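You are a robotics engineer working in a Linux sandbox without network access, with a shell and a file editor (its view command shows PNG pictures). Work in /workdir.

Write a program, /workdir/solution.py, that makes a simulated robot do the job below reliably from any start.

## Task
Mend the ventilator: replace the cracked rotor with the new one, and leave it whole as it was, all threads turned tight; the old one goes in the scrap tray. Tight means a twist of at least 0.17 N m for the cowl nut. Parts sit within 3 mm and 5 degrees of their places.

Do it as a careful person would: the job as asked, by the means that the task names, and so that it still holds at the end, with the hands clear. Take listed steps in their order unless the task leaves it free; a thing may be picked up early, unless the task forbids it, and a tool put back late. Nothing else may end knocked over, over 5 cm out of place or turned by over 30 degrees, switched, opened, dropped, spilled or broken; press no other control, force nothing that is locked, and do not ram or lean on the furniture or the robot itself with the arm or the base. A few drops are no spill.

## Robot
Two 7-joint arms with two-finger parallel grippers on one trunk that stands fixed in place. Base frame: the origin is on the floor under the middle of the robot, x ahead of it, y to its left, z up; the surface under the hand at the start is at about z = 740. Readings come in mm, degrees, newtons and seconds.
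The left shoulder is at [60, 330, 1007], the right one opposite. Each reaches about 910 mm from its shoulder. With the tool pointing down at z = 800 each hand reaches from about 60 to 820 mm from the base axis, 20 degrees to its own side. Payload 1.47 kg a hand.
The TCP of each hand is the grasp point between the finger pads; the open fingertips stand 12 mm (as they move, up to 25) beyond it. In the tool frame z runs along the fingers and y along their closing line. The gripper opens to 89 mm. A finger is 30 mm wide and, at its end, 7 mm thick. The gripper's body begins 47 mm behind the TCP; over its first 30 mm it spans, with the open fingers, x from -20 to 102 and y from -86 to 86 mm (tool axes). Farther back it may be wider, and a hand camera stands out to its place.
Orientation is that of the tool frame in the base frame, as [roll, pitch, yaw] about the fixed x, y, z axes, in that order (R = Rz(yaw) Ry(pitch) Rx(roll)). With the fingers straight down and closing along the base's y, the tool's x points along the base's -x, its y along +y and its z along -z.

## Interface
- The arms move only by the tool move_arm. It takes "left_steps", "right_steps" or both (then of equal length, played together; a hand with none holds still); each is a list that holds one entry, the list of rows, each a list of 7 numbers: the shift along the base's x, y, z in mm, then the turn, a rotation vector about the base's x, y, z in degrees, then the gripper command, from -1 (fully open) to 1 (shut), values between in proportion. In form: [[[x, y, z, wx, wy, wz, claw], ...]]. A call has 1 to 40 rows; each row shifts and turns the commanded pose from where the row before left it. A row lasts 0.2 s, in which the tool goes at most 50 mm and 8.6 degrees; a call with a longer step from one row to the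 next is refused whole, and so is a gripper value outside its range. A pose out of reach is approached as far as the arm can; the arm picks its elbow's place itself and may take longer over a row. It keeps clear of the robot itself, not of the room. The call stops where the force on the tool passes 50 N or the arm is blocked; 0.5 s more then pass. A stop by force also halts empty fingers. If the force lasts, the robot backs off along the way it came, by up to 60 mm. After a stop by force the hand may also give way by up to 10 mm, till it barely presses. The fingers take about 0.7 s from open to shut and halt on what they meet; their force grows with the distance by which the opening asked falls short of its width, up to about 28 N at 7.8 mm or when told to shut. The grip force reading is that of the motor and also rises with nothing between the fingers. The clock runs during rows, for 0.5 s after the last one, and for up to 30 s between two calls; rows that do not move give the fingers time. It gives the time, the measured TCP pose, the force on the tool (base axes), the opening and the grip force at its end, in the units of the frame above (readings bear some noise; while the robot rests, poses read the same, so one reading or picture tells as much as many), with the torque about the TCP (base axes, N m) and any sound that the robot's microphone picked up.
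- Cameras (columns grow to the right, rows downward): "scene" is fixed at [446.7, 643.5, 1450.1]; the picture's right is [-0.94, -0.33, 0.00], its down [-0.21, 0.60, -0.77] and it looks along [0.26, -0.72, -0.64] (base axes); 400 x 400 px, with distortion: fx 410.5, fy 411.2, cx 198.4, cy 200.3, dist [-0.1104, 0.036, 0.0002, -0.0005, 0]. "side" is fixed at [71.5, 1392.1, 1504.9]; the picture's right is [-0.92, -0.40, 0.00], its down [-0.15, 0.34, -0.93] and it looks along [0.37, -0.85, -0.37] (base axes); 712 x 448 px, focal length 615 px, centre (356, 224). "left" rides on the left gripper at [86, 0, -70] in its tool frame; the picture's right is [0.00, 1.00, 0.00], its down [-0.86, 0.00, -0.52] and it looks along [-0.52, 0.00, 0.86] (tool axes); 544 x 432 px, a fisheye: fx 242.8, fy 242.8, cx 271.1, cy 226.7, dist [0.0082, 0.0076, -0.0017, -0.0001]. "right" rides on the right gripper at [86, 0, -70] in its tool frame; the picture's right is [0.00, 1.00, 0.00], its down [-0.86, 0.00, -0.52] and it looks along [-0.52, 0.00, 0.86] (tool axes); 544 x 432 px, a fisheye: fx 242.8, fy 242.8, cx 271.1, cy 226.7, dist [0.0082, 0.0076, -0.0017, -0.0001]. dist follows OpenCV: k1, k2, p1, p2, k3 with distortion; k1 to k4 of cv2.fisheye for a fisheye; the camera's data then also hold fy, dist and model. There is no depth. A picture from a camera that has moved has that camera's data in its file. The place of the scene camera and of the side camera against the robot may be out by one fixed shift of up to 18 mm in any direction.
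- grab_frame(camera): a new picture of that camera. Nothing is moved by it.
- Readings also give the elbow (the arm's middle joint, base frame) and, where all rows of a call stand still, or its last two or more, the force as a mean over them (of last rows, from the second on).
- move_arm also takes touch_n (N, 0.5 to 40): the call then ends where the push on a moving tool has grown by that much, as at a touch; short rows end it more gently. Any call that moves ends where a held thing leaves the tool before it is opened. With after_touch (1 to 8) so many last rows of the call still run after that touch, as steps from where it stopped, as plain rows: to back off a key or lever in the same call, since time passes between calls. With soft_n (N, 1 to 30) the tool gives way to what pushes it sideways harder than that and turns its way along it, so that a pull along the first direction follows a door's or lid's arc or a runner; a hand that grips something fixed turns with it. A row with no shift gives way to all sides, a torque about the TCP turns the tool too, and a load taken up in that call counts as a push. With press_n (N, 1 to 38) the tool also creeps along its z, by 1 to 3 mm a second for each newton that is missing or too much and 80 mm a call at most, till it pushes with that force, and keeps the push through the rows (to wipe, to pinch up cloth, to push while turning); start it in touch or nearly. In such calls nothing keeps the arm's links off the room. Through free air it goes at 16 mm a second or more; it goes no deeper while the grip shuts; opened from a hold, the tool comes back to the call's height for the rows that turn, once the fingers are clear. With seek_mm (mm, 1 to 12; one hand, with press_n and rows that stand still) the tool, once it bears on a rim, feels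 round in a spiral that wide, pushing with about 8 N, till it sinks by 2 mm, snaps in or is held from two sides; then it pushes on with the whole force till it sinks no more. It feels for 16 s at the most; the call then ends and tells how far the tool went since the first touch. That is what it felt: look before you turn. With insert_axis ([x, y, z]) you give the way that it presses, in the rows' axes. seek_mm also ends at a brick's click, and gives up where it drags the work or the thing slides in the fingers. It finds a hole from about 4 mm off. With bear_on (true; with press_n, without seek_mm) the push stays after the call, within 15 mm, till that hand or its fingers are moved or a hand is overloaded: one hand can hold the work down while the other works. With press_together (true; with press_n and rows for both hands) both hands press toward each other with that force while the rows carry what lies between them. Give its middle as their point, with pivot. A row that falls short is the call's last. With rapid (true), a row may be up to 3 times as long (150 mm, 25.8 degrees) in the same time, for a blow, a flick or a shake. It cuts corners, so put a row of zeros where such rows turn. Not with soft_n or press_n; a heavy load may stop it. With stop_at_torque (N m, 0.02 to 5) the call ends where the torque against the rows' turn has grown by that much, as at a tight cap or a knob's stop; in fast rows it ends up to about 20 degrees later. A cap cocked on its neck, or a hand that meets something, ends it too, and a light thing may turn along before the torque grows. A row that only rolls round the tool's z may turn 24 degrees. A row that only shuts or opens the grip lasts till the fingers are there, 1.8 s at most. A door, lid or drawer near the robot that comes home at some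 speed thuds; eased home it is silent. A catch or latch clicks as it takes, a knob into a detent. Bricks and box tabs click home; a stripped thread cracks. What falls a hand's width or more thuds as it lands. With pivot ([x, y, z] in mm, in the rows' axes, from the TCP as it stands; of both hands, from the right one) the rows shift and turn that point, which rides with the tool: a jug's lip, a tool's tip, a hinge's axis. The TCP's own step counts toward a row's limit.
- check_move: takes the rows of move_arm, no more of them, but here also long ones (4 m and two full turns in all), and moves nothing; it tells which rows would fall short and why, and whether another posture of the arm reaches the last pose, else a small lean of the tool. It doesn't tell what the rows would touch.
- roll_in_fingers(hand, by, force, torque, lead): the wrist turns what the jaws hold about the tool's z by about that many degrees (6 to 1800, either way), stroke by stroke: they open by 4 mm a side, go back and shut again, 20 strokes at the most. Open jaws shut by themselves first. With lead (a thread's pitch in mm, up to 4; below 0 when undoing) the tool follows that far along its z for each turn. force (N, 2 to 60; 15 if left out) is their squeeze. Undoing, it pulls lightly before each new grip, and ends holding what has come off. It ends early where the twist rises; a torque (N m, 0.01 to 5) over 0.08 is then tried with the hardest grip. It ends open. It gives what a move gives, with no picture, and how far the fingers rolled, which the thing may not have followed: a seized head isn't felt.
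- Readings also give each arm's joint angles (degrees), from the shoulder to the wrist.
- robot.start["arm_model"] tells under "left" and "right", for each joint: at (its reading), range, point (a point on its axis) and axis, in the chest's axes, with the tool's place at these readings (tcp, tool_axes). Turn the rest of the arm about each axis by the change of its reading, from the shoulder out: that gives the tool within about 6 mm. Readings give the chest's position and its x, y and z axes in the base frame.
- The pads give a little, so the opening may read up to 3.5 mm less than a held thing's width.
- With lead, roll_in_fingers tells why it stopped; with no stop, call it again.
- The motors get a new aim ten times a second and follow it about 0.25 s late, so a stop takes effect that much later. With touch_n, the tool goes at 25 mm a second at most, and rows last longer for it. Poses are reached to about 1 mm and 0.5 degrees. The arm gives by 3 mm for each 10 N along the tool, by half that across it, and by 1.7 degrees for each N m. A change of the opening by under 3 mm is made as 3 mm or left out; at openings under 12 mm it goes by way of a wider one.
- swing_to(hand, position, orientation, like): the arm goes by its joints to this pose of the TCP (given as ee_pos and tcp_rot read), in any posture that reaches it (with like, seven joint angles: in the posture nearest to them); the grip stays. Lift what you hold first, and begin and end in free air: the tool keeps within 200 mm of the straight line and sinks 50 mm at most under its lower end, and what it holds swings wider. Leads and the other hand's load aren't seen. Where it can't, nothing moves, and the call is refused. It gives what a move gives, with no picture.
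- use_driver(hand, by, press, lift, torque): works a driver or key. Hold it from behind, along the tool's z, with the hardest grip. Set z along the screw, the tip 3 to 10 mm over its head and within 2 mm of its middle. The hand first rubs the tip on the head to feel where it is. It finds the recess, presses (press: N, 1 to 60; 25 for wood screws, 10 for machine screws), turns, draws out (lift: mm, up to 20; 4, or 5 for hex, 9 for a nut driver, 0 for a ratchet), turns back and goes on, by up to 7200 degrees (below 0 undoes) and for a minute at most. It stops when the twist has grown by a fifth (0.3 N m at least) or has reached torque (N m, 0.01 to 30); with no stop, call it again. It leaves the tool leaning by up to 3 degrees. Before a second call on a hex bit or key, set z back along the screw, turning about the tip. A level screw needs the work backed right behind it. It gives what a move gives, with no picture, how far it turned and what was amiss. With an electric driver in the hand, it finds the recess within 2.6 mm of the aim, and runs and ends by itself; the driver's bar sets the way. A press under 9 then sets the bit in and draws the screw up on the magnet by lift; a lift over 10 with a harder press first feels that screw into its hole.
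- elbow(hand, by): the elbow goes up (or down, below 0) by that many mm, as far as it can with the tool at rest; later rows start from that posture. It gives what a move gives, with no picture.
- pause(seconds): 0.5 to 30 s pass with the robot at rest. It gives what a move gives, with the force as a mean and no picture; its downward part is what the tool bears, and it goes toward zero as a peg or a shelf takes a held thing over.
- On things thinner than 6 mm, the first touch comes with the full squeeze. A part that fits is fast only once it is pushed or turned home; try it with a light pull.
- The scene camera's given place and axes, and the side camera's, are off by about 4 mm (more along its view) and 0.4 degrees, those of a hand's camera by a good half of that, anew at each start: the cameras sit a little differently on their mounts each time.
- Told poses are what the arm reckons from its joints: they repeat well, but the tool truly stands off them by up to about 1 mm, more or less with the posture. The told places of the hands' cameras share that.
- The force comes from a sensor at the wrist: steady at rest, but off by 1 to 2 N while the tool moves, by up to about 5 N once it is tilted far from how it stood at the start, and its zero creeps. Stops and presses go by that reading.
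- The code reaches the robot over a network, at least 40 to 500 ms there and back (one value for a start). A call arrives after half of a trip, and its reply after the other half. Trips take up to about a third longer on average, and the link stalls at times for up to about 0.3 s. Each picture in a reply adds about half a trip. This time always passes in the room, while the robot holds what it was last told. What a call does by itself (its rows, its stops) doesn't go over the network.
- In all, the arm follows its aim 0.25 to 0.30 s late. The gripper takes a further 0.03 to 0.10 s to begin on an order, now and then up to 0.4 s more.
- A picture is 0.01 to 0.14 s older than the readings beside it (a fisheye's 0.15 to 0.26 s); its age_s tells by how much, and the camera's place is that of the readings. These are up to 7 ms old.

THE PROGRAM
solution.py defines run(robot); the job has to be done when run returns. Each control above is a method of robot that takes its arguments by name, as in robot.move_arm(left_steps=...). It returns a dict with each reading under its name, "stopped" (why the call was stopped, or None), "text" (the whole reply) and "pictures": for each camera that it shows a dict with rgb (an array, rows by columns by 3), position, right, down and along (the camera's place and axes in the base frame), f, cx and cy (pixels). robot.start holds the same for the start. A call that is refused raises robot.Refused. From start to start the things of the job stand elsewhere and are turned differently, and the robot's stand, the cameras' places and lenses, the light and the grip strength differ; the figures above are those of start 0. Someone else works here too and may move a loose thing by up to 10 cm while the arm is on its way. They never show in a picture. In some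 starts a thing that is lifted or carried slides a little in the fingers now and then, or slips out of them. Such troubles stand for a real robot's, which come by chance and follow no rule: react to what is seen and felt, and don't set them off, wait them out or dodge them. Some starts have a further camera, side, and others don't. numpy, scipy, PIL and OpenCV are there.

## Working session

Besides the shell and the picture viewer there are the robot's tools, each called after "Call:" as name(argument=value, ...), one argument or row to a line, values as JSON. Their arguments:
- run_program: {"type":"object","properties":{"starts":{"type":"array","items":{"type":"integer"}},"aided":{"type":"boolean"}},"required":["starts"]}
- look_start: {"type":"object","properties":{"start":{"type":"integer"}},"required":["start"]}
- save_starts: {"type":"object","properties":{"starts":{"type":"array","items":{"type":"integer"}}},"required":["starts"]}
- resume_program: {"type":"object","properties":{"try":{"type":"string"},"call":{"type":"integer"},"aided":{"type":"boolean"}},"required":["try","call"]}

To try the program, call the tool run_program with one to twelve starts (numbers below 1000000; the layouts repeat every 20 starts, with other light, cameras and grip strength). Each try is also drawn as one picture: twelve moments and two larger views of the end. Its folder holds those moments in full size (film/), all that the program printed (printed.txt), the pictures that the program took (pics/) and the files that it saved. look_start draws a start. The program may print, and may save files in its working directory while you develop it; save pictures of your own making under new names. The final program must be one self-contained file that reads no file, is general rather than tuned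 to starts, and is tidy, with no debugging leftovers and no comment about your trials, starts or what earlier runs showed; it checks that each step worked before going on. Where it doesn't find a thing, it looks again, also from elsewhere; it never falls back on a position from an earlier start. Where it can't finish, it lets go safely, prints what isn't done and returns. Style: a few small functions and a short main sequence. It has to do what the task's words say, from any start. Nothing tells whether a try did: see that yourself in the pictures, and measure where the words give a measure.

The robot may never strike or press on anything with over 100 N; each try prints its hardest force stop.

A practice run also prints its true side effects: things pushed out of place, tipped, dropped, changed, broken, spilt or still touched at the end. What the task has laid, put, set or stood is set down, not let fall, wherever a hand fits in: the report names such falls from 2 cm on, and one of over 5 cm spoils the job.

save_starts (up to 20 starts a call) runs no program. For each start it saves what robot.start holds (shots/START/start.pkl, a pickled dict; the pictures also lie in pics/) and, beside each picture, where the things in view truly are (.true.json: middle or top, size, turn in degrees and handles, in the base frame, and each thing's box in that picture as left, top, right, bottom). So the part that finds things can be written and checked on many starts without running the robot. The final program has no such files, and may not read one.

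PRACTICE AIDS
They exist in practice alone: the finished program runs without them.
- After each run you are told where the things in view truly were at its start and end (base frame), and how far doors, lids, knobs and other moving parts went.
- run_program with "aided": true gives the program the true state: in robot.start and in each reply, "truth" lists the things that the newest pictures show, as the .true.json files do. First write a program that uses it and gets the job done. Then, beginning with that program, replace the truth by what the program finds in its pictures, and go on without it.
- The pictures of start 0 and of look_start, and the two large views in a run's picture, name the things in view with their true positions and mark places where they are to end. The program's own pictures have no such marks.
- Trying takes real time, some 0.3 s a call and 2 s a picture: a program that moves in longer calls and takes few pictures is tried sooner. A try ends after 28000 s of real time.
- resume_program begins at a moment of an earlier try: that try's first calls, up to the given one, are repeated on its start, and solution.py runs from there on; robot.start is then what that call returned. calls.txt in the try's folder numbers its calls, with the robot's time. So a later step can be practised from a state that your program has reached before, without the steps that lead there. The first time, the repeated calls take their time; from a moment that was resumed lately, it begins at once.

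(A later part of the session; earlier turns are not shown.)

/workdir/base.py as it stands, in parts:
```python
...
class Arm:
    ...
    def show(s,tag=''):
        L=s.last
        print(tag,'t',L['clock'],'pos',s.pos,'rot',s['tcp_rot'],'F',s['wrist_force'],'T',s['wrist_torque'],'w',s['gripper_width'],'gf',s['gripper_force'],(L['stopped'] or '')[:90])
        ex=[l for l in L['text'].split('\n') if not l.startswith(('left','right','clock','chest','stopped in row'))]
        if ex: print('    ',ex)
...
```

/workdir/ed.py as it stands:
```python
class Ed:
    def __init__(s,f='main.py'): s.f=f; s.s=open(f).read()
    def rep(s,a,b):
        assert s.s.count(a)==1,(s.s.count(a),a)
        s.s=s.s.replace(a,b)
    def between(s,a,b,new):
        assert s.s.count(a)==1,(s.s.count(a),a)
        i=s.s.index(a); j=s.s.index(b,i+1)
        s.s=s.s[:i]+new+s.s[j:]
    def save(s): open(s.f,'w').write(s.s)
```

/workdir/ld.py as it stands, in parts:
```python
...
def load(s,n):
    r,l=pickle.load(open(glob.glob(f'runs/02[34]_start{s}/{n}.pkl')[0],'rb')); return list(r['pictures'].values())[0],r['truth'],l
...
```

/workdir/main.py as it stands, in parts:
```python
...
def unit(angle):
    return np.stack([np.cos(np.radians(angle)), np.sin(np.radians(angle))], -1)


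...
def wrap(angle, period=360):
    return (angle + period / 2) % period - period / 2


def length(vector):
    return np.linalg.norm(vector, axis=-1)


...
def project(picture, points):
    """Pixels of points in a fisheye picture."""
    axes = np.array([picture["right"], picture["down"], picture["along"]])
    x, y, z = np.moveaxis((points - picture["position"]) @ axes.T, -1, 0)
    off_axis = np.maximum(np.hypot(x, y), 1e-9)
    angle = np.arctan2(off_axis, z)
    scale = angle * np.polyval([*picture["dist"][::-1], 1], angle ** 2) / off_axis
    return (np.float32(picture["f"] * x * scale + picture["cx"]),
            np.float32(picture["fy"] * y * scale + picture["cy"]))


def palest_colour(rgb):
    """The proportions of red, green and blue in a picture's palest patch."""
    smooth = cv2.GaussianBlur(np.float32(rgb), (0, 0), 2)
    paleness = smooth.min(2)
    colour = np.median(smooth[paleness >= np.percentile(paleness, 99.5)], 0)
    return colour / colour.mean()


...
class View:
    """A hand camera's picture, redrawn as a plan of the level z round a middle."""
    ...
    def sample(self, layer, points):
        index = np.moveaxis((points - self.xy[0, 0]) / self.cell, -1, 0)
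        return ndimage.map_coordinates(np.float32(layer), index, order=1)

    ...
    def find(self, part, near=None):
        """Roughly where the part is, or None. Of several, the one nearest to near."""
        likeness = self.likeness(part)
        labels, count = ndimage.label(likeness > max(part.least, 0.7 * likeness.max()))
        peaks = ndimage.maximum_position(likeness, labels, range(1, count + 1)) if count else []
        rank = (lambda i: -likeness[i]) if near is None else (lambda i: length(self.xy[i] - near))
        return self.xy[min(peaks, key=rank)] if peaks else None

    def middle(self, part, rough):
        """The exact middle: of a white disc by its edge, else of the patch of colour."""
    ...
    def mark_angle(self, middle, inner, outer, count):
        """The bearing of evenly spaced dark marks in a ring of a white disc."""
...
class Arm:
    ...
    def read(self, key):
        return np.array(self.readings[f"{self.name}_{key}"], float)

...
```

Call:
run_program(
  starts=[300,301,303,309,310,312],
)

```text
start 300: the program ran to its end; ended at 1168 s after 630 calls; force stops 0; side effects: none; picture: runs/050_start300/film.png
truly, at the start (base frame, mm): vent base middle [623.0, 43.0, 771.0], turned -109.0 degrees; fly screen middle [623.0, 43.0, 768.0], turned -109.0 degrees; vent cowl middle [623.0, 43.0, 795.0], turned -109.0 degrees; rotor middle [576.0, -215.0, 751.0], turned 25.0 degrees; cowl nut middle [644.0, 104.0, 803.0], turned -109.0 degrees; cowl nut middle [602.0, -17.0, 803.0], turned -109.0 degrees; scrap top [745.0, -210.0, 744.0], turned -90.0 degrees; scrap tray middle [745.0, -210.0, 757.0], turned -90.0 degrees
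truly, at the end (base frame, mm): vent base middle [623.0, 43.0, 771.0], turned -109.0 degrees; fly screen middle [622.0, 44.0, 768.0], turned -109.0 degrees; vent cowl middle [623.0, 43.0, 795.0], turned -109.0 degrees; rotor middle [622.0, 43.0, 777.0], turned -1.0 degrees; cowl nut middle [644.0, 104.0, 803.0], turned -94.0 degrees; cowl nut middle [602.0, -17.0, 803.0], turned -124.0 degrees; cracked rotor middle [747.0, -210.0, 755.0], turned -68.0 degrees; scrap top [745.0, -210.0, 744.0], turned -90.0 degrees

start 301: the program ran to its end; ended at 1724 s after 1091 calls; force stops 0; side effects: none; picture: runs/050_start301/film.png
truly, at the start (base frame, mm): vent base middle [538.0, 156.0, 771.0], turned -62.0 degrees; fly screen middle [538.0, 156.0, 768.0], turned -62.0 degrees; vent cowl middle [538.0, 156.0, 795.0], turned -62.0 degrees; rotor middle [548.0, -162.0, 751.0], turned -36.0 degrees; cowl nut middle [508.0, 212.0, 803.0], turned -62.0 degrees; cowl nut middle [569.0, 100.0, 803.0], turned -62.0 degrees; scrap top [695.0, -210.0, 744.0], turned -90.0 degrees; scrap tray middle [695.0, -210.0, 757.0], turned -90.0 degrees
truly, at the end (base frame, mm): vent base middle [539.0, 154.0, 771.0], turned -57.0 degrees; fly screen middle [537.0, 156.0, 768.0], turned -57.0 degrees; vent cowl middle [604.0, 408.0, 759.0], turned 35.0 degrees; rotor middle [538.0, 155.0, 777.0], turned -10.0 degrees; cowl nut middle [447.0, 288.0, 747.0], turned -179.0 degrees; cowl nut middle [538.0, 310.0, 747.0], turned -179.0 degrees; cracked rotor middle [696.0, -209.0, 755.0], turned -57.0 degrees; scrap top [695.0, -210.0, 744.0], turned -90.0 degrees
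Trying to put the cowl on: the cowl does not go on
Trying to put the cowl on: the cowl does not go on
Trying to put the cowl on: the cowl does not go on
Trying to put the cowl on: the cowl does not go on
Trying to put the cowl on: the cowl does not go on
Trying to put the cowl on: the cowl does not go on
Not done: put the cowl on; screw the nuts on tight; put the ventilator back as it stood

start 303: the program ran to its end; ended at 1161 s after 590 calls; force stops 0; side effects: none; picture: runs/050_start303/film.png
truly, at the start (base frame, mm): vent base middle [460.0, 295.0, 771.0], turned -84.0 degrees; fly screen middle [460.0, 295.0, 768.0], turned -84.0 degrees; vent cowl middle [460.0, 295.0, 795.0], turned -84.0 degrees; rotor middle [431.0, 62.0, 751.0], turned -22.0 degrees; cowl nut middle [454.0, 358.0, 803.0], turned -84.0 degrees; cowl nut middle [467.0, 231.0, 803.0], turned -84.0 degrees; scrap top [607.0, 13.0, 744.0], turned 33.0 degrees; scrap tray middle [607.0, 13.0, 757.0], turned 33.0 degrees; vent leaflet middle [846.0, 158.0, 873.0], turned -84.0 degrees
truly, at the end (base frame, mm): vent base middle [460.0, 295.0, 771.0], turned -84.0 degrees; fly screen middle [460.0, 294.0, 768.0], turned -84.0 degrees; vent cowl middle [460.0, 294.0, 795.0], turned -84.0 degrees; rotor middle [459.0, 295.0, 777.0], turned -35.0 degrees; cowl nut middle [454.0, 358.0, 803.0], turned 71.0 degrees; cowl nut middle [467.0, 231.0, 803.0], turned -111.0 degrees; cracked rotor middle [608.0, 14.0, 755.0], turned -40.0 degrees; scrap top [607.0, 13.0, 744.0], turned 32.0 degrees

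start 309: the program ran to its end; ended at 1208 s after 615 calls; force stops 0; side effects: none; picture: runs/050_start309/film.png
truly, at the start (base frame, mm): vent base middle [637.0, 221.0, 771.0], turned -108.0 degrees; fly screen middle [637.0, 221.0, 768.0], turned -108.0 degrees; vent cowl middle [637.0, 221.0, 795.0], turned -108.0 degrees; rotor middle [475.0, 7.0, 751.0], turned -118.0 degrees; cowl nut middle [657.0, 282.0, 803.0], turned -108.0 degrees; cowl nut middle [618.0, 160.0, 803.0], turned -108.0 degrees; scrap top [695.0, -110.0, 744.0], turned -90.0 degrees
truly, at the end (base frame, mm): vent base middle [638.0, 222.0, 771.0], turned -108.0 degrees; fly screen middle [638.0, 221.0, 768.0], turned -112.0 degrees; vent cowl middle [638.0, 221.0, 795.0], turned -107.0 degrees; rotor middle [639.0, 223.0, 777.0], turned -149.0 degrees; cowl nut middle [657.0, 283.0, 803.0], turned -104.0 degrees; cowl nut middle [618.0, 161.0, 803.0], turned -144.0 degrees; cracked rotor middle [696.0, -109.0, 755.0], turned -55.0 degrees; scrap top [695.0, -110.0, 744.0], turned -90.0 degrees
Trying to press the new rotor on: the fingers missed the new rotor

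start 310: the program ran to its end; ended at 1306 s after 632 calls; force stops 0; side effects: none; picture: runs/050_start310/film.png
truly, at the start (base frame, mm): vent base middle [637.0, 180.0, 771.0], turned -11.0 degrees; fly screen middle [637.0, 180.0, 768.0], turned -11.0 degrees; vent cowl middle [637.0, 180.0, 795.0], turned -11.0 degrees; rotor middle [670.0, -20.0, 751.0], turned 118.0 degrees; cowl nut middle [574.0, 192.0, 803.0], turned -11.0 degrees; cowl nut middle [700.0, 168.0, 803.0], turned -11.0 degrees; scrap top [745.0, -210.0, 744.0], turned -90.0 degrees; scrap tray middle [745.0, -210.0, 757.0], turned -90.0 degrees
truly, at the end (base frame, mm): vent base middle [637.0, 181.0, 771.0], turned -11.0 degrees; fly screen middle [638.0, 180.0, 768.0], turned -11.0 degrees; vent cowl middle [637.0, 181.0, 795.0], turned -11.0 degrees; rotor middle [639.0, 181.0, 777.0], turned -179.0 degrees; cowl nut middle [575.0, 193.0, 803.0], turned -10.0 degrees; cowl nut middle [700.0, 169.0, 803.0], turned -35.0 degrees; cracked rotor middle [747.0, -210.0, 755.0], turned -57.0 degrees; scrap top [745.0, -210.0, 744.0], turned -90.0 degrees

start 312: the program ran to its end; ended at 1208 s after 648 calls; force stops 0; side effects: none; picture: runs/050_start312/film.png
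truly, at the start (base frame, mm): vent base middle [707.0, 34.0, 771.0], turned -78.0 degrees; fly screen middle [707.0, 34.0, 768.0], turned -78.0 degrees; vent cowl middle [707.0, 34.0, 795.0], turned -78.0 degrees; rotor middle [559.0, -185.0, 751.0], turned 135.0 degrees; cowl nut middle [693.0, 97.0, 803.0], turned -78.0 degrees; cowl nut middle [720.0, -28.0, 803.0], turned -78.0 degrees; scrap top [712.0, -179.0, 744.0], turned -94.0 degrees; scrap tray middle [712.0, -179.0, 757.0], turned -94.0 degrees
truly, at the end (base frame, mm): vent base middle [707.0, 34.0, 771.0], turned -77.0 degrees; fly screen middle [705.0, 35.0, 768.0], turned -77.0 degrees; vent cowl middle [706.0, 34.0, 795.0], turned -78.0 degrees; rotor middle [707.0, 33.0, 777.0], turned 137.0 degrees; cowl nut middle [693.0, 96.0, 803.0], turned -71.0 degrees; cowl nut middle [721.0, -28.0, 803.0], turned -92.0 degrees; cracked rotor middle [710.0, -177.0, 755.0], turned -64.0 degrees; scrap top [712.0, -179.0, 744.0], turned -94.0 degrees
```

```bash
cd /workdir && ls runs/050_start301 runs/050_start301/pics | head -12; cat runs/050_start301/pics/$(ls runs/050_start301/pics | grep json | sed -n 8p) | head -c 600; echo; cat > pl.py <<'EOF'
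"""load the pictures of an unaided run"""
import glob,json,numpy as np
from PIL import Image
import main as M
def pics(run,cam='left'):
    white=None
    for f in sorted(glob.glob(f'runs/{run}/pics/*_{cam}.*'),key=lambda f:int(f.split('/')[-1].split('_')[0])):
        if f.endswith('json') or f.split('/')[-1].startswith('000'): continue
        p=json.load(open(f.rsplit('.',1)[0]+'.json')); rgb=np.array(Image.open(f).convert('RGB')); p['position']=np.array(p['position'])
        if p['position'][2]>1150 or white is None: white=M.palest_colour(rgb)
        p['rgb']=np.float32(rgb/white); yield f,p
EOF
cat > dev/_t.py <<'EOF'
import sys; sys.path.insert(0,'.')
from pl import *
for i,(f,p) in enumerate(pics('050_start301')):
    c=p['position'][:2]
    if p['position'][2]>1150 or i>62: continue
    v=M.View(p,c,746); b=v.find(M.BASE,c)
    if b is not None and M.length(b-c)<15:
        m=v.middle(M.BASE,b); print(f[-13:],'base',m.round(1),'%.1f'%(v.mark_angle(m,76,84,4)+45))
        continue
    z=796 if p['position'][2]>1040 else 760
    v=M.View(p,c,z); b=v.find(M.COWL,c)
    if b is not None and M.length(b-c)<15 and i>14:
        m=v.middle(M.COWL,b); print(f[-13:],'cowl',z,m.round(1),'%.1f'%v.mark_angle(m,60,68,2))
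EOF
python3 dev/_t.py
```

```text
runs/050_start301:
calls.txt
film
film.png
pics
printed.txt
solution.py

runs/050_start301/pics:
000_left.json
000_left.png
000_right.json
{"position": [534.6, 155.8, 1055.2], "right": [-0.77, -0.638, -0.0041], "down": [-0.5474, 0.6572, 0.5183], "along": [-0.328, 0.4013, -0.8552], "f": 242.8, "cx": 271.1, "cy": 226.7, "fy": 242.8, "dist": [0.0082, 0.0076, -0.0017, -0.0001], "model": "fisheye", "age_s": 0.246}
/147_left.png cowl 796 [535.2 157.5] 121.9
/205_left.png cowl 796 [533.4 156.9] 124.0
/206_left.png cowl 796 [533.4 157. ] 124.1
/210_left.png cowl 796 [533.5 157.2] 124.0
/211_left.png cowl 796 [533.5 157.1] 124.1
/226_left.png base [533.7 156.9] 123.9
/228_left.png base [533.6 156.6] 123.9
/233_left.png base [533.8 156.5] 123.9
/234_left.png base [533.6 156.7] 123.9
/281_left.png base [536.9 155.2] 78.4
/282_left.png base [536.9 155.1] 78.3
/287_left.png base [536.6 155. ] 123.2
/288_left.png base [536.8 155.3] 123.3
/317_left.png base [536.7 155. ] 123.2
/318_left.png base [536.7 155.2] 123.3
/347_left.png base [534.9 154.8] 123.2
/348_left.png base [535.3 154.8] 123.2
/349_left.png base [535.3 154.5] 123.2
/377_left.png base [536.5 154.9] 123.3
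/378_left.png base [536.4 154.8] 123.2
/381_left.png cowl 760 [599.9 409.2] 124.0
/508_left.png base [536.5 154.6] 123.2
/509_left.png base [536.3 154.7] 123.2
/511_left.png cowl 760 [602.7 406.4] 34.4
/640_left.png base [536.4 154.7] 123.3
/641_left.png base [536.4 154.7] 123.3
/643_left.png cowl 760 [602.7 407.1] 35.1
/767_left.png base [536.5 155.1] 123.2
/768_left.png base [536.4 155. ] 123.2
/770_left.png cowl 760 [602.7 406.6] 34.8
/902_left.png base [536.5 154.6] 123.2
/903_left.png base [536.5 154.7] 123.2
/905_left.png cowl 760 [603.  406.3] 35.4
1026_left.png base [536.3 154.6] 123.2
1027_left.png base [536.3 154.6] 123.2
1029_left.png cowl 760 [602.5 407.1] 34.7
```

```bash
cd /workdir && cat > dev/_t.py <<'EOF'
import sys; sys.path.insert(0,'.')
from pl import *
import cv2
ims=[]
for f,p in pics('050_start301'):
    if f[-12:-9] in('234','282'):
        v=M.View(p,(535,156),746,half=(200,200),cell=0.5); ims.append(np.uint8(np.clip(v.rgb,0,255))[150:650,100:650])
cv2.imwrite('dev/_v.png',np.hstack(ims)[...,::-1])
EOF
python3 dev/_t.py
```

```text
(no output)
```

View /workdir/dev/_v.png

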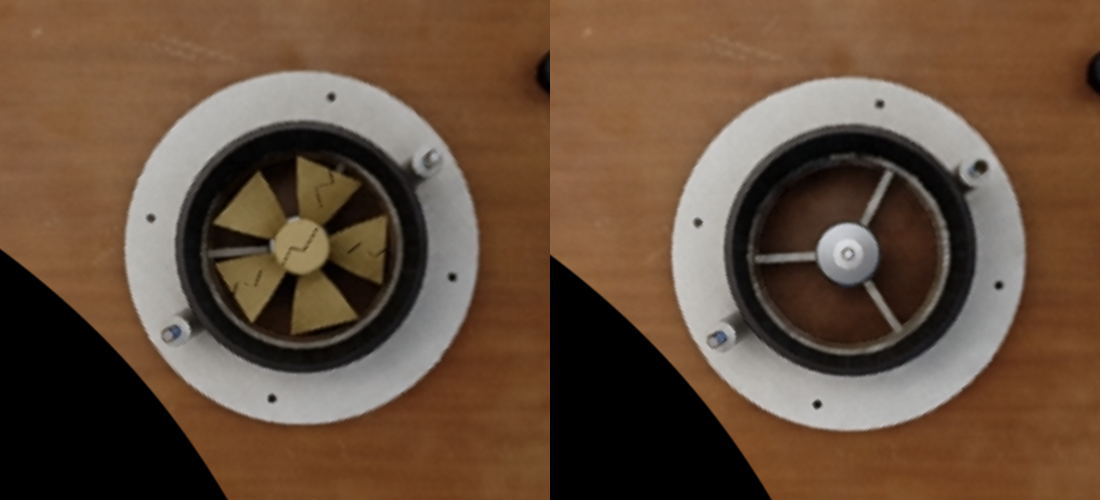

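```bash
cd /workdir && cat > angstat.py <<'EOF'
import sys,glob,pickle,re,numpy as np
from scipy import ndimage
from multiprocessing import Pool
import main as M, visreg as V
def mark(self, middle, inner, outer, count,q=30):
    angles, radii = np.arange(0, 360, 0.25), np.arange(inner, outer, 0.5)
    ring = self.sample(self.rgb[..., 2], middle + M.unit(angles)[:, None] * radii[:, None]).mean(1)
    shade = ndimage.gaussian_filter1d(1 - ring / ndimage.median_filter(ring, 241, mode="wrap"),4,mode='wrap')
    shade = np.percentile(shade.reshape(count, -1),q,0) if q else shade.reshape(count,-1).mean(0)
    offset = M.wrap(angles[:len(shade)] - angles[shade.argmax()], 360 / count)
    weight = np.maximum(shade - shade.max() / 3, 0) * (abs(offset) < 16)
    return angles[shade.argmax()] + np.average(offset, weights=weight), shade[abs(offset)>16].max()/shade.max()
def one(a):
    f,kind=a; out=[]
    for aug in (0,1):
        try: r,p,_=V.load(f,aug)
        except FileNotFoundError: return out
        if r is None: return out
        T={t['name']:t for t in r['truth']}
        if kind=='base':
            t=T['vent base']; b=np.array(t['centre'][:2]); v=M.View(p,b,746); m=v.middle(M.BASE,b)
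            tests={'holes mean':(76,84,4,0),'holes p30':(76,84,4,30),'posts66-76':(66,76,2,0),'posts66-86':(66,86,2,0)}
        else:
            t=T['vent cowl']; b=np.array(t['centre'][:2]); on=t['centre'][2]>780
            if t['tilt']>1 or M.length(p['position'][:2]-b)>14: return out
            v=M.View(p,b,796 if on else 760); m=v.middle(M.COWL,b); n=sum(x['name']=='cowl nut' and x['centre'][2]>790 for x in r['truth'])
            tests={f'cowl on{on} n{n} q{q}':(60,72 if on else 68,2,q) for q in (0,30)}
        for k,a in tests.items():
            ang,rival=mark(v,m,*a); out.append((k,M.wrap(ang+45*(a[2]==4)-t['yaw'],360/a[2]),rival,f[5:-4]))
    return out
if __name__=='__main__':
    L=[]
    for lg in sorted(glob.glob('runs/02[5-9]*/log.txt')+glob.glob('runs/03[1356]*/log.txt')+glob.glob('runs/049*/log.txt')):
        x=[(lg[:-7]+'g%04d.pkl'%int(m[1]),m[2]) for m in map(re.compile(r'(\d+) \d+\s+locate (base|cowl) \[').match,open(lg)) if m]; L+=x
    with Pool(2) as P: R=sum(P.map(one,L[::2],chunksize=10),[])
    for k in sorted({r[0] for r in R}):
        X=[r for r in R if r[0]==k]; e=np.array([r[1] for r in X]); v=np.array([r[2] for r in X])
        print(k,len(X),'bias %.2f'%np.median(e),'|err|',np.percentile(abs(e),[50,90,99,100]).round(1),'rival',np.percentile(v,[50,99,100]).round(2),X[v.argmax()][3])
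EOF
export OMP_NUM_THREADS=1 OPENBLAS_NUM_THREADS=1; time python3 angstat.py
```

```text
cowl onFalse n0 q0 84 bias -0.18 |err| [0.3 0.5 0.7 0.7] rival [0.01 0.02 0.02] 025_start121/g0382
cowl onFalse n0 q30 84 bias -0.18 |err| [0.3 0.6 0.7 0.7] rival [0.01 0.02 0.02] 033_start210/g0477
cowl onTrue n0 q0 250 bias -0.11 |err| [0.2 0.6 0.9 0.9] rival [0.02 0.07 0.08] 035_start211/g0239
cowl onTrue n0 q30 250 bias -0.13 |err| [0.3 0.7 1.  1. ] rival [0.02 0.05 0.06] 035_start211/g0239
cowl onTrue n1 q0 166 bias 0.11 |err| [0.4 1.  5.  5.2] rival [0.09 0.25 0.26] 025_start125/g0135
cowl onTrue n1 q30 166 bias 0.01 |err| [0.3 0.7 3.5 3.9] rival [0.07 0.21 0.23] 025_start125/g0135
cowl onTrue n2 q0 826 bias 0.03 |err| [0.3 0.7 1.1 1.2] rival [0.1  0.82 0.91] 027_start150/g0027
cowl onTrue n2 q30 826 bias -0.04 |err| [0.3 0.8 1.2 1.7] rival [0.08 0.84 0.9 ] 028_start150/g0618
holes mean 450 bias -0.06 |err| [ 0.2  0.7 44.8 45. ] rival [0.57 0.99 0.99] 049_start249/g0247
holes p30 450 bias -0.08 |err| [0.2 0.6 0.7 0.7] rival [0.02 0.12 0.22] 025_start125/g0325
posts66-76 450 bias -0.22 |err| [0.4 0.9 1.3 1.6] rival [0.18 0.48 0.6 ] 049_start250/g0288
posts66-86 450 bias -0.21 |err| [0.4 0.9 1.3 1.6] rival [0.43 0.75 0.91] 049_start250/g0251
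real	0m55.674s
user	1m38.363s
sys	0m10.719s
```

```bash
cd /workdir && python3 - <<'EOF'
from ed import Ed
e=Ed()
e.rep('''        shade = ndimage.gaussian_filter1d(shade.reshape(count, -1).mean(0), 4, mode="wrap")
''','''        shade = ndimage.gaussian_filter1d(shade, 4, mode="wrap")
        shade = np.percentile(shade.reshape(count, -1), 30, axis=0)
''')
e.rep('''"""The bearing of evenly spaced dark marks in a ring of a white disc."""''','''"""The bearing of evenly spaced dark marks in a ring of a white disc; most must show."""''')
e.save()
EOF
cat > dev/_t.py <<'EOF'
import glob,re,pickle,numpy as np
S={}
num=lambda s:[float(x) for x in re.findall(r'-?\d+\.?\d*',s)]
for d in sorted(glob.glob('runs/03[1356]*')+glob.glob('runs/049*')):
    L=open(d+'/log.txt').read().split('\n'); C={c[0]:c for c in pickle.load(open(d+'/calls.pkl','rb'))}; step=''
    for i,l in enumerate(L[:-1]):
        add=lambda k,v:S.setdefault(k,[]).append((v,d[5:]+':'+l.split()[0]))
        if '== ' in l: step=l.split('== ')[1]
        if ' lower ' in l:
            z=num(l.split('[')[1])[2]
            if ' hold ' in L[i+1]: add('hold '+('flange' if z<770 else 'screen'),z-(746 if z<770 else 791))
            s=l.split()[3]; w=C[int(l.split()[0])][3].get(s+'_gripper_width',99)
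            if w<3 and z>780: add('touch '+step[:12],z-{'pre':788.5,'put':814,'scr':811}[step[:3]])
        if ' fast ' in l: add('fast '+step[:5]+l.split()[3],float(l.split()[4]))
        if 'take cowl [' in l and step=='take off the cowl':
            n=int(l.split()[0]); s='left' if 'left_steps' in C[n][2] else 'right'; add('cowl lift',C[n+1][3][s+'_wrist_force'][2]-C[n-1][3][s+'_wrist_force'][2])
        if ' take ' in l:
            n=int(l.split()[0]); s='left' if 'left_steps' in C[n][2] else 'right'; add('width '+l.split(' take ')[1].split(' [')[0],C[n][3][s+'_gripper_width'])
for k,x in sorted(S.items()): x.sort(); print(k,len(x),'%.1f (%s) med %.1f max %.1f (%s)'%(*x[0],x[len(x)//2][0],*x[-1]))
EOF
python3 dev/_t.py
```

```text
Traceback (most recent call last):
  File "/workdir/dev/_t.py", line 18, in <module>
    n=int(l.split()[0]); s='left' if 'left_steps' in C[n][2] else 'right'; add('width '+l.split(' take ')[1].split(' [')[0],C[n][3][s+'_gripper_width'])
                                                                                                                            ~~~~~~~^^^^^^^^^^^^^^^^^^^^
KeyError: 'right_gripper_width'
```

```bash
cd /workdir && cp main.py solution.py && python3 -c "import solution; print('ok')" && wc -l solution.py && sed -n 1,330p solution.py
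```

```text
ok
1114 solution.py
"""Mend the ventilator: swap its cracked rotor for the new one.

The arm nearer the ventilator does the work. The ventilator stands loose, so the other arm holds
it down. Lengths are in mm, angles in degrees, forces in N, all in the base frame.
"""
from collections import namedtuple
from contextlib import suppress

import cv2
import numpy as np
from scipy import ndimage
from scipy.spatial.transform import Rotation

TABLE = 740.0
TRAY_FLOOR = TABLE + 4
FLANGE_TOP = TABLE + 6
ROTOR_SEAT = TABLE + 25
SPINDLE_TOP = TABLE + 35.5
COWL_SEAT = TABLE + 36
HUB_TOP = TABLE + 48.5
SCREEN_TOP = TABLE + 51
NUT_SEAT = TABLE + 56
STUD_TOP = TABLE + 63
NUT_TOP = TABLE + 71
KNOB_TOP = TABLE + 74
CLEAR = TABLE + 90
STUD_RADIUS = 64
THREAD_PITCH = 1.0
TIGHT = 0.25
STROKE = 300
REACH = 700
FINGERTIPS = np.array([0, 0, 24.5])
CAMERA = np.array([86, 0, -70])
VIEWPOINTS = [(640, 120), (600, 400), (600, -60), (700, 200)]
UPRIGHT = np.zeros(2)
UP = np.array([0, 0, 1.0])

# face: height of what is seen from above; width, tips: the grip and the fingertips' height in it;
# rings: (colour, inner radius, outer radius) as seen from above; least: the likeness it must have.
Part = namedtuple("Part", "name radius face width tips rings least", defaults=[0.3])
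NUT = Part("cowl nut", 12, 10, 23.5, 3, [("dark", 0, 10), ("wood", 22, 30)])
COWL = Part("cowl", 82, 20, 41, 23, [("white", 0, 70), ("white", 72, 80), ("wood", 104, 116)], 0.5)
NEW_ROTOR = Part("new rotor", 43, 10, 23.5, 14, [("blue", 0, 32), ("wood", 48, 58)])
OLD_ROTOR = Part("cracked rotor", 43, 10, 23.5, 14, [("tan", 0, 32), ("wood", 48, 58)])
SCRAPPED = OLD_ROTOR._replace(rings=[("tan", 0, 32), ("red", 46, 56)])
BASE = Part("base", 90, 6, 0, 0, [("white", 70, 86), ("dark", 52, 64), ("wood", 104, 116)])
TRAY = Part("scrap tray", 105, 30, 0, 0, [("red", 0, 62)])


class Trouble(Exception):
    """A step did not go as it should."""


class Unseen(Trouble):
    """A thing was not found in a picture."""


# ---------------------------------------------------------------- geometry

def unit(angle):
    return np.stack([np.cos(np.radians(angle)), np.sin(np.radians(angle))], -1)


def bearing(vector):
    return np.degrees(np.arctan2(vector[1], vector[0]))


def wrap(angle, period=360):
    return (angle + period / 2) % period - period / 2


def length(vector):
    return np.linalg.norm(vector, axis=-1)


def at(xy, z):
    return np.array([xy[0], xy[1], z], float)


def tilt_towards(heading, lean):
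    """The rotation vector (x, y) that swings downward fingers towards a heading."""
    return lean * unit(heading - 90)


def orientation(yaw, tilt=(0, 0)):
    """Fingers down, the camera towards the robot at yaw 0; then tilted."""
    upright = Rotation.from_euler("xyz", [180, 0, 180 + yaw], degrees=True)
    return Rotation.from_rotvec(at(tilt, 0), degrees=True) * upright


def search_pattern(spacing):
    """Offsets to try, nearest first."""
    return [np.zeros(2), *spacing * unit(np.array([0, 180, 60, 240, 120, 300]))]


# ---------------------------------------------------------------- seeing

def project(picture, points):
    """Pixels of points in a fisheye picture."""
    axes = np.array([picture["right"], picture["down"], picture["along"]])
    x, y, z = np.moveaxis((points - picture["position"]) @ axes.T, -1, 0)
    off_axis = np.maximum(np.hypot(x, y), 1e-9)
    angle = np.arctan2(off_axis, z)
    scale = angle * np.polyval([*picture["dist"][::-1], 1], angle ** 2) / off_axis
    return (np.float32(picture["f"] * x * scale + picture["cx"]),
            np.float32(picture["fy"] * y * scale + picture["cy"]))


def palest_colour(rgb):
    """The proportions of red, green and blue in a picture's palest patch."""
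    smooth = cv2.GaussianBlur(np.float32(rgb), (0, 0), 2)
    paleness = smooth.min(2)
    colour = np.median(smooth[paleness >= np.percentile(paleness, 99.5)], 0)
    return colour / colour.mean()


def sort_colours(rgb):
    """Masks of the job's colours, judged against the wood so that the light drops out."""
    red, green, blue = np.moveaxis(cv2.GaussianBlur(rgb, (0, 0), 1) + 3, -1, 0)
    warm, yellow = np.log(red / green), np.log(green / blue)
    woody = (warm > 0.18) & (warm < 0.8) & (yellow > 0.2) & (red > 35)
    if woody.mean() < 0.02:
        raise Unseen("the table is not in view")
    tint, hue = warm + yellow, warm - 0.55 * yellow
    level, wood_tint, wood_hue = (np.median(layer[woody]) for layer in (green, tint, hue))
    light, cold = green / level, (blue - red) / level
    tint, hue = tint / wood_tint, (hue - wood_hue) / wood_tint
    grey = abs(tint) < 0.3
    masks = {"white": grey & (light > 1.1),
             "dark": (grey | (abs(cold) < 0.22)) & (light < 1.35) & (green > 4),
             "tan": (hue < -0.155) & (tint > 0.3) & (light > 0.7),
             "blue": (cold > 0.3) & ~grey,
             "red": (hue > 0.4) & (tint > 0.3)}
    masks["wood"] = ~np.any(list(masks.values()), 0) & (tint > 0.3) & (light > 0.2)
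    masks["table"] = masks["wood"] & (hue > -0.07) | masks["red"]
    return masks


def table_top(mask):
    """The convex hull of a plan's mask, without the rows and columns that hold little of it."""
    solid = ndimage.median_filter(mask, 5)
    for axis, least in ((1, 0.4), (0, 0.25)):
        counts = solid.sum(axis, keepdims=True)
        solid &= counts > least * counts.max()
    if not solid.any():
        raise Unseen("the table is not in view")
    hull = cv2.convexHull(cv2.findNonZero(np.uint8(solid)))
    return cv2.fillConvexPoly(np.uint8(solid), hull, 1) > 0


class View:
    """A hand camera's picture, redrawn as a plan of the level z round a middle."""

    def __init__(self, picture, middle, z, half=(200, 200), cell=1.0):
        self.cell = cell
        axes = [np.arange(m - h, m + h, cell) for m, h in zip(middle, half)]
        self.xy = np.stack(np.meshgrid(*axes, indexing="ij"), -1)
        points = np.dstack([self.xy, np.full(self.xy.shape[:2], z)])
        self.rgb = cv2.remap(picture["rgb"], *project(picture, points), cv2.INTER_LINEAR)
        self.masks = sort_colours(self.rgb)

    def sample(self, layer, points):
        index = np.moveaxis((points - self.xy[0, 0]) / self.cell, -1, 0)
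        return ndimage.map_coordinates(np.float32(layer), index, order=1)

    def likeness(self, part):
        """For each place, how well the colours round it match the part's rings, from 0 to 1."""
        shares = []
        for colour, inner, outer in part.rings:
            span = np.arange(-(outer // self.cell), outer // self.cell + 1) * self.cell
            radius = np.hypot(*np.meshgrid(span, span))
            ring = np.float32((radius >= inner) & (radius <= outer))
            shares.append(cv2.filter2D(np.float32(self.masks[colour]), -1, ring / ring.sum(),
                                       borderType=cv2.BORDER_CONSTANT))
        return ndimage.gaussian_filter(np.prod(shares, 0), 1)

    def find(self, part, near=None):
        """Roughly where the part is, or None. Of several, the one nearest to near."""
        likeness = self.likeness(part)
        labels, count = ndimage.label(likeness > max(part.least, 0.7 * likeness.max()))
        peaks = ndimage.maximum_position(likeness, labels, range(1, count + 1)) if count else []
        rank = (lambda i: -likeness[i]) if near is None else (lambda i: length(self.xy[i] - near))
        return self.xy[min(peaks, key=rank)] if peaks else None

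    def middle(self, part, rough):
        """The exact middle: of a white disc by its edge, else of the patch of colour."""
        colour = part.rings[0][0]
        for _ in range(3):
            if colour == "white":
                rough = self.fit_edge(rough, part.radius)
            else:
                patch = ndimage.binary_fill_holes(self.masks[colour])
                rough = self.xy[patch & (length(self.xy - rough) < part.radius + 5)].mean(0)
        return rough

    def fit_edge(self, middle, radius):
        rays, radii = unit(np.arange(0, 360, 2)), radius + np.arange(-10, 10, 0.1)
        profile = self.sample(self.rgb[..., 2], middle + rays[:, None] * radii[:, None])
        edge = radii[ndimage.gaussian_filter1d(profile, 10, order=1).argmin(1)]
        terms, weight = np.c_[rays, np.ones(len(rays))], np.ones(len(rays))
        for _ in range(12):
            fit = np.linalg.lstsq(terms * weight[:, None], edge * weight, rcond=None)[0]
            weight = 1 / np.hypot(0.3, edge - terms @ fit)
        return middle + fit[:2]

    def mark_angle(self, middle, inner, outer, count):
        """The bearing of evenly spaced dark marks in a ring of a white disc; most must show."""
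        angles, radii = np.arange(0, 360, 0.25), np.arange(inner, outer, 0.5)
        points = middle + unit(angles)[:, None] * radii[:, None]
        ring = self.sample(self.rgb[..., 2], points).mean(1)
        shade = 1 - ring / ndimage.median_filter(ring, 241, mode="wrap")
        shade = ndimage.gaussian_filter1d(shade, 4, mode="wrap")
        shade = np.percentile(shade.reshape(count, -1), 30, axis=0)
        offset = wrap(angles[:len(shade)] - angles[shade.argmax()], 360 / count)
        weight = np.maximum(shade - shade.max() / 3, 0) * (abs(offset) < 16)
        return angles[shade.argmax()] + np.average(offset, weights=weight)

    def patch(self, colour, middle, radius):
        return self.xy[self.masks[colour] & (length(self.xy - middle) < radius)]

    def share(self, colour, middle, radius):
        return self.masks[colour][length(self.xy - middle) < radius].mean()


def rotor_slope(patch):
    """A rotor's tilt and the way downhill, from its foreshortening. The pitched blades look
    broader to the right of that way than to its left."""
    spread, axes = np.linalg.eigh(np.cov(patch.T))
    level = patch @ axes[:, 1]
    right = axes[:, 1] * np.sign(2 * level.mean() - level.min() - level.max())
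    return np.degrees(np.arccos(np.sqrt(spread[0] / spread[1]))), bearing(right) + 90


def plan_table(picture, fingertips):
    """The whole table, leaving out the shut fingers and what is dark but too large for a nut."""
    column, row = map(int, project(picture, fingertips))
    picture["rgb"][row - 27:, column - 32:column + 32] = 0
    plan = View(picture, (540, 0), TABLE + 10, half=(320, 800), cell=2.5)
    table = table_top(plan.masks["table"])
    patches = ndimage.label(ndimage.binary_opening(plan.masks["dark"]))[0]
    plan.masks["dark"] = np.bincount(patches.ravel())[patches] * plan.cell ** 2 < 2000
    plan.masks = {colour: mask & table for colour, mask in plan.masks.items()}
    return plan


# ---------------------------------------------------------------- one arm

class Arm:
    """Moves are those of self.point: the fingertips, or the foot of the part in the hand."""

    def __init__(self, robot, readings, name):
        self.robot, self.readings, self.name = robot, readings, name
        self.side = 1 if name == "left" else -1
        self.model = robot.start["arm_model"][name]
        self.shoulder = np.array(self.model["point"][0][:2])
        self.opening = float(self.read("gripper_width"))
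        self.point, self.load = FINGERTIPS, None
        self.camera_error, self.white = np.zeros(3), np.ones(3)
        self.yaw, self.lean = 0.0, UPRIGHT
        self.zero = 0.0, 0.0
        self.note({})

    def read(self, key):
        return np.array(self.readings[f"{self.name}_{key}"], float)

    def note(self, reply, turned=0.0):
        """Take in a reply; the yaw is counted on through whole turns."""
        self.readings.update(reply)
        axis = np.cross(-UP, self.rotation.apply(UP))[:2]
        self.tilt = axis * np.degrees(np.arcsin(min(length(axis), 1))) / max(length(axis), 1e-9)
        upright = Rotation.from_rotvec(at(-self.tilt, 0), degrees=True) * self.rotation
        expected = self.yaw + turned / 2
        self.yaw = expected + wrap(bearing(upright.apply([-1, 0, 0])) - expected)

    @property
    def rotation(self):
        return Rotation.from_euler("xyz", self.read("tcp_rot"), degrees=True)

    @property
    def place(self):
        return self.read("ee_pos") + self.rotation.apply(self.point)

    @property
    def push(self):
        return self.read("wrist_force")[2] - self.zero[0]

    @property
    def twist(self):
        return self.read("wrist_torque")[2] - self.zero[1]

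    def tare(self):
        if abs(self.read("wrist_force")[2]) < 6:
            self.zero = self.read("wrist_force")[2], self.read("wrist_torque")[2]

    def spare_reach(self, xy):
        return REACH - length(xy[..., :2] - self.shoulder)

    def yaw_at(self, xy, wrist):
        """The yaw with the wrist that far (0 to 360) from its stop."""
        return bearing(xy[:2] - self.shoulder) + self.side * wrist

    def yaw_along(self, xy, line):
        """The yaw along this line that leaves the wrist farthest from its stops."""
        return self.yaw_at(xy, 180) + wrap(line - self.yaw_at(xy, 180), 180)

    def play(self, steps, rest=0, **feeling):
        """Run rows of six numbers. True if they ended early for a harmless reason: a touch or twist
        that was looked for, a thing that came free, or the jolt that it gave the other hand."""
        steps = np.vstack([np.reshape(steps, (-1, 6)), np.zeros((rest, 6))])
        steps = np.diff(np.cumsum(steps, 0).round(1), axis=0, prepend=0).round(1)
        claw = np.clip(1 - 2 * self.opening / 89, -1, 1)
        for first in range(0, len(steps), 40):
            rows = [[*map(float, row), float(claw)] for row in steps[first:first + 40]]
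            reply = self.robot.move_arm(**{f"{self.name}_steps": [rows]}, **feeling)
            self.note(reply, sum(row[5] for row in rows))
            if self.load and self.read("gripper_width") < self.load.width - 5:
                lost, self.load, self.point = self.load, None, FINGERTIPS
                raise Trouble(f"the {lost.name} slipped out of the fingers")
            why = reply["stopped"]
            if why:
                jolted = f"{self.name} hand" not in why and length(steps[:, :3].sum(0)) < 15
                touched = "asked" in why or "limit" in why and (jolted or feeling)
                if touched or "left the tool" in why:
                    return True
                raise Trouble(why)
        return False

    def move(self, place, yaw=None, step=40, rest=0, **feeling):
        """Go in a straight line. True if a touch that was looked for ended the move."""
        yaw = self.yaw if yaw is None else yaw
```

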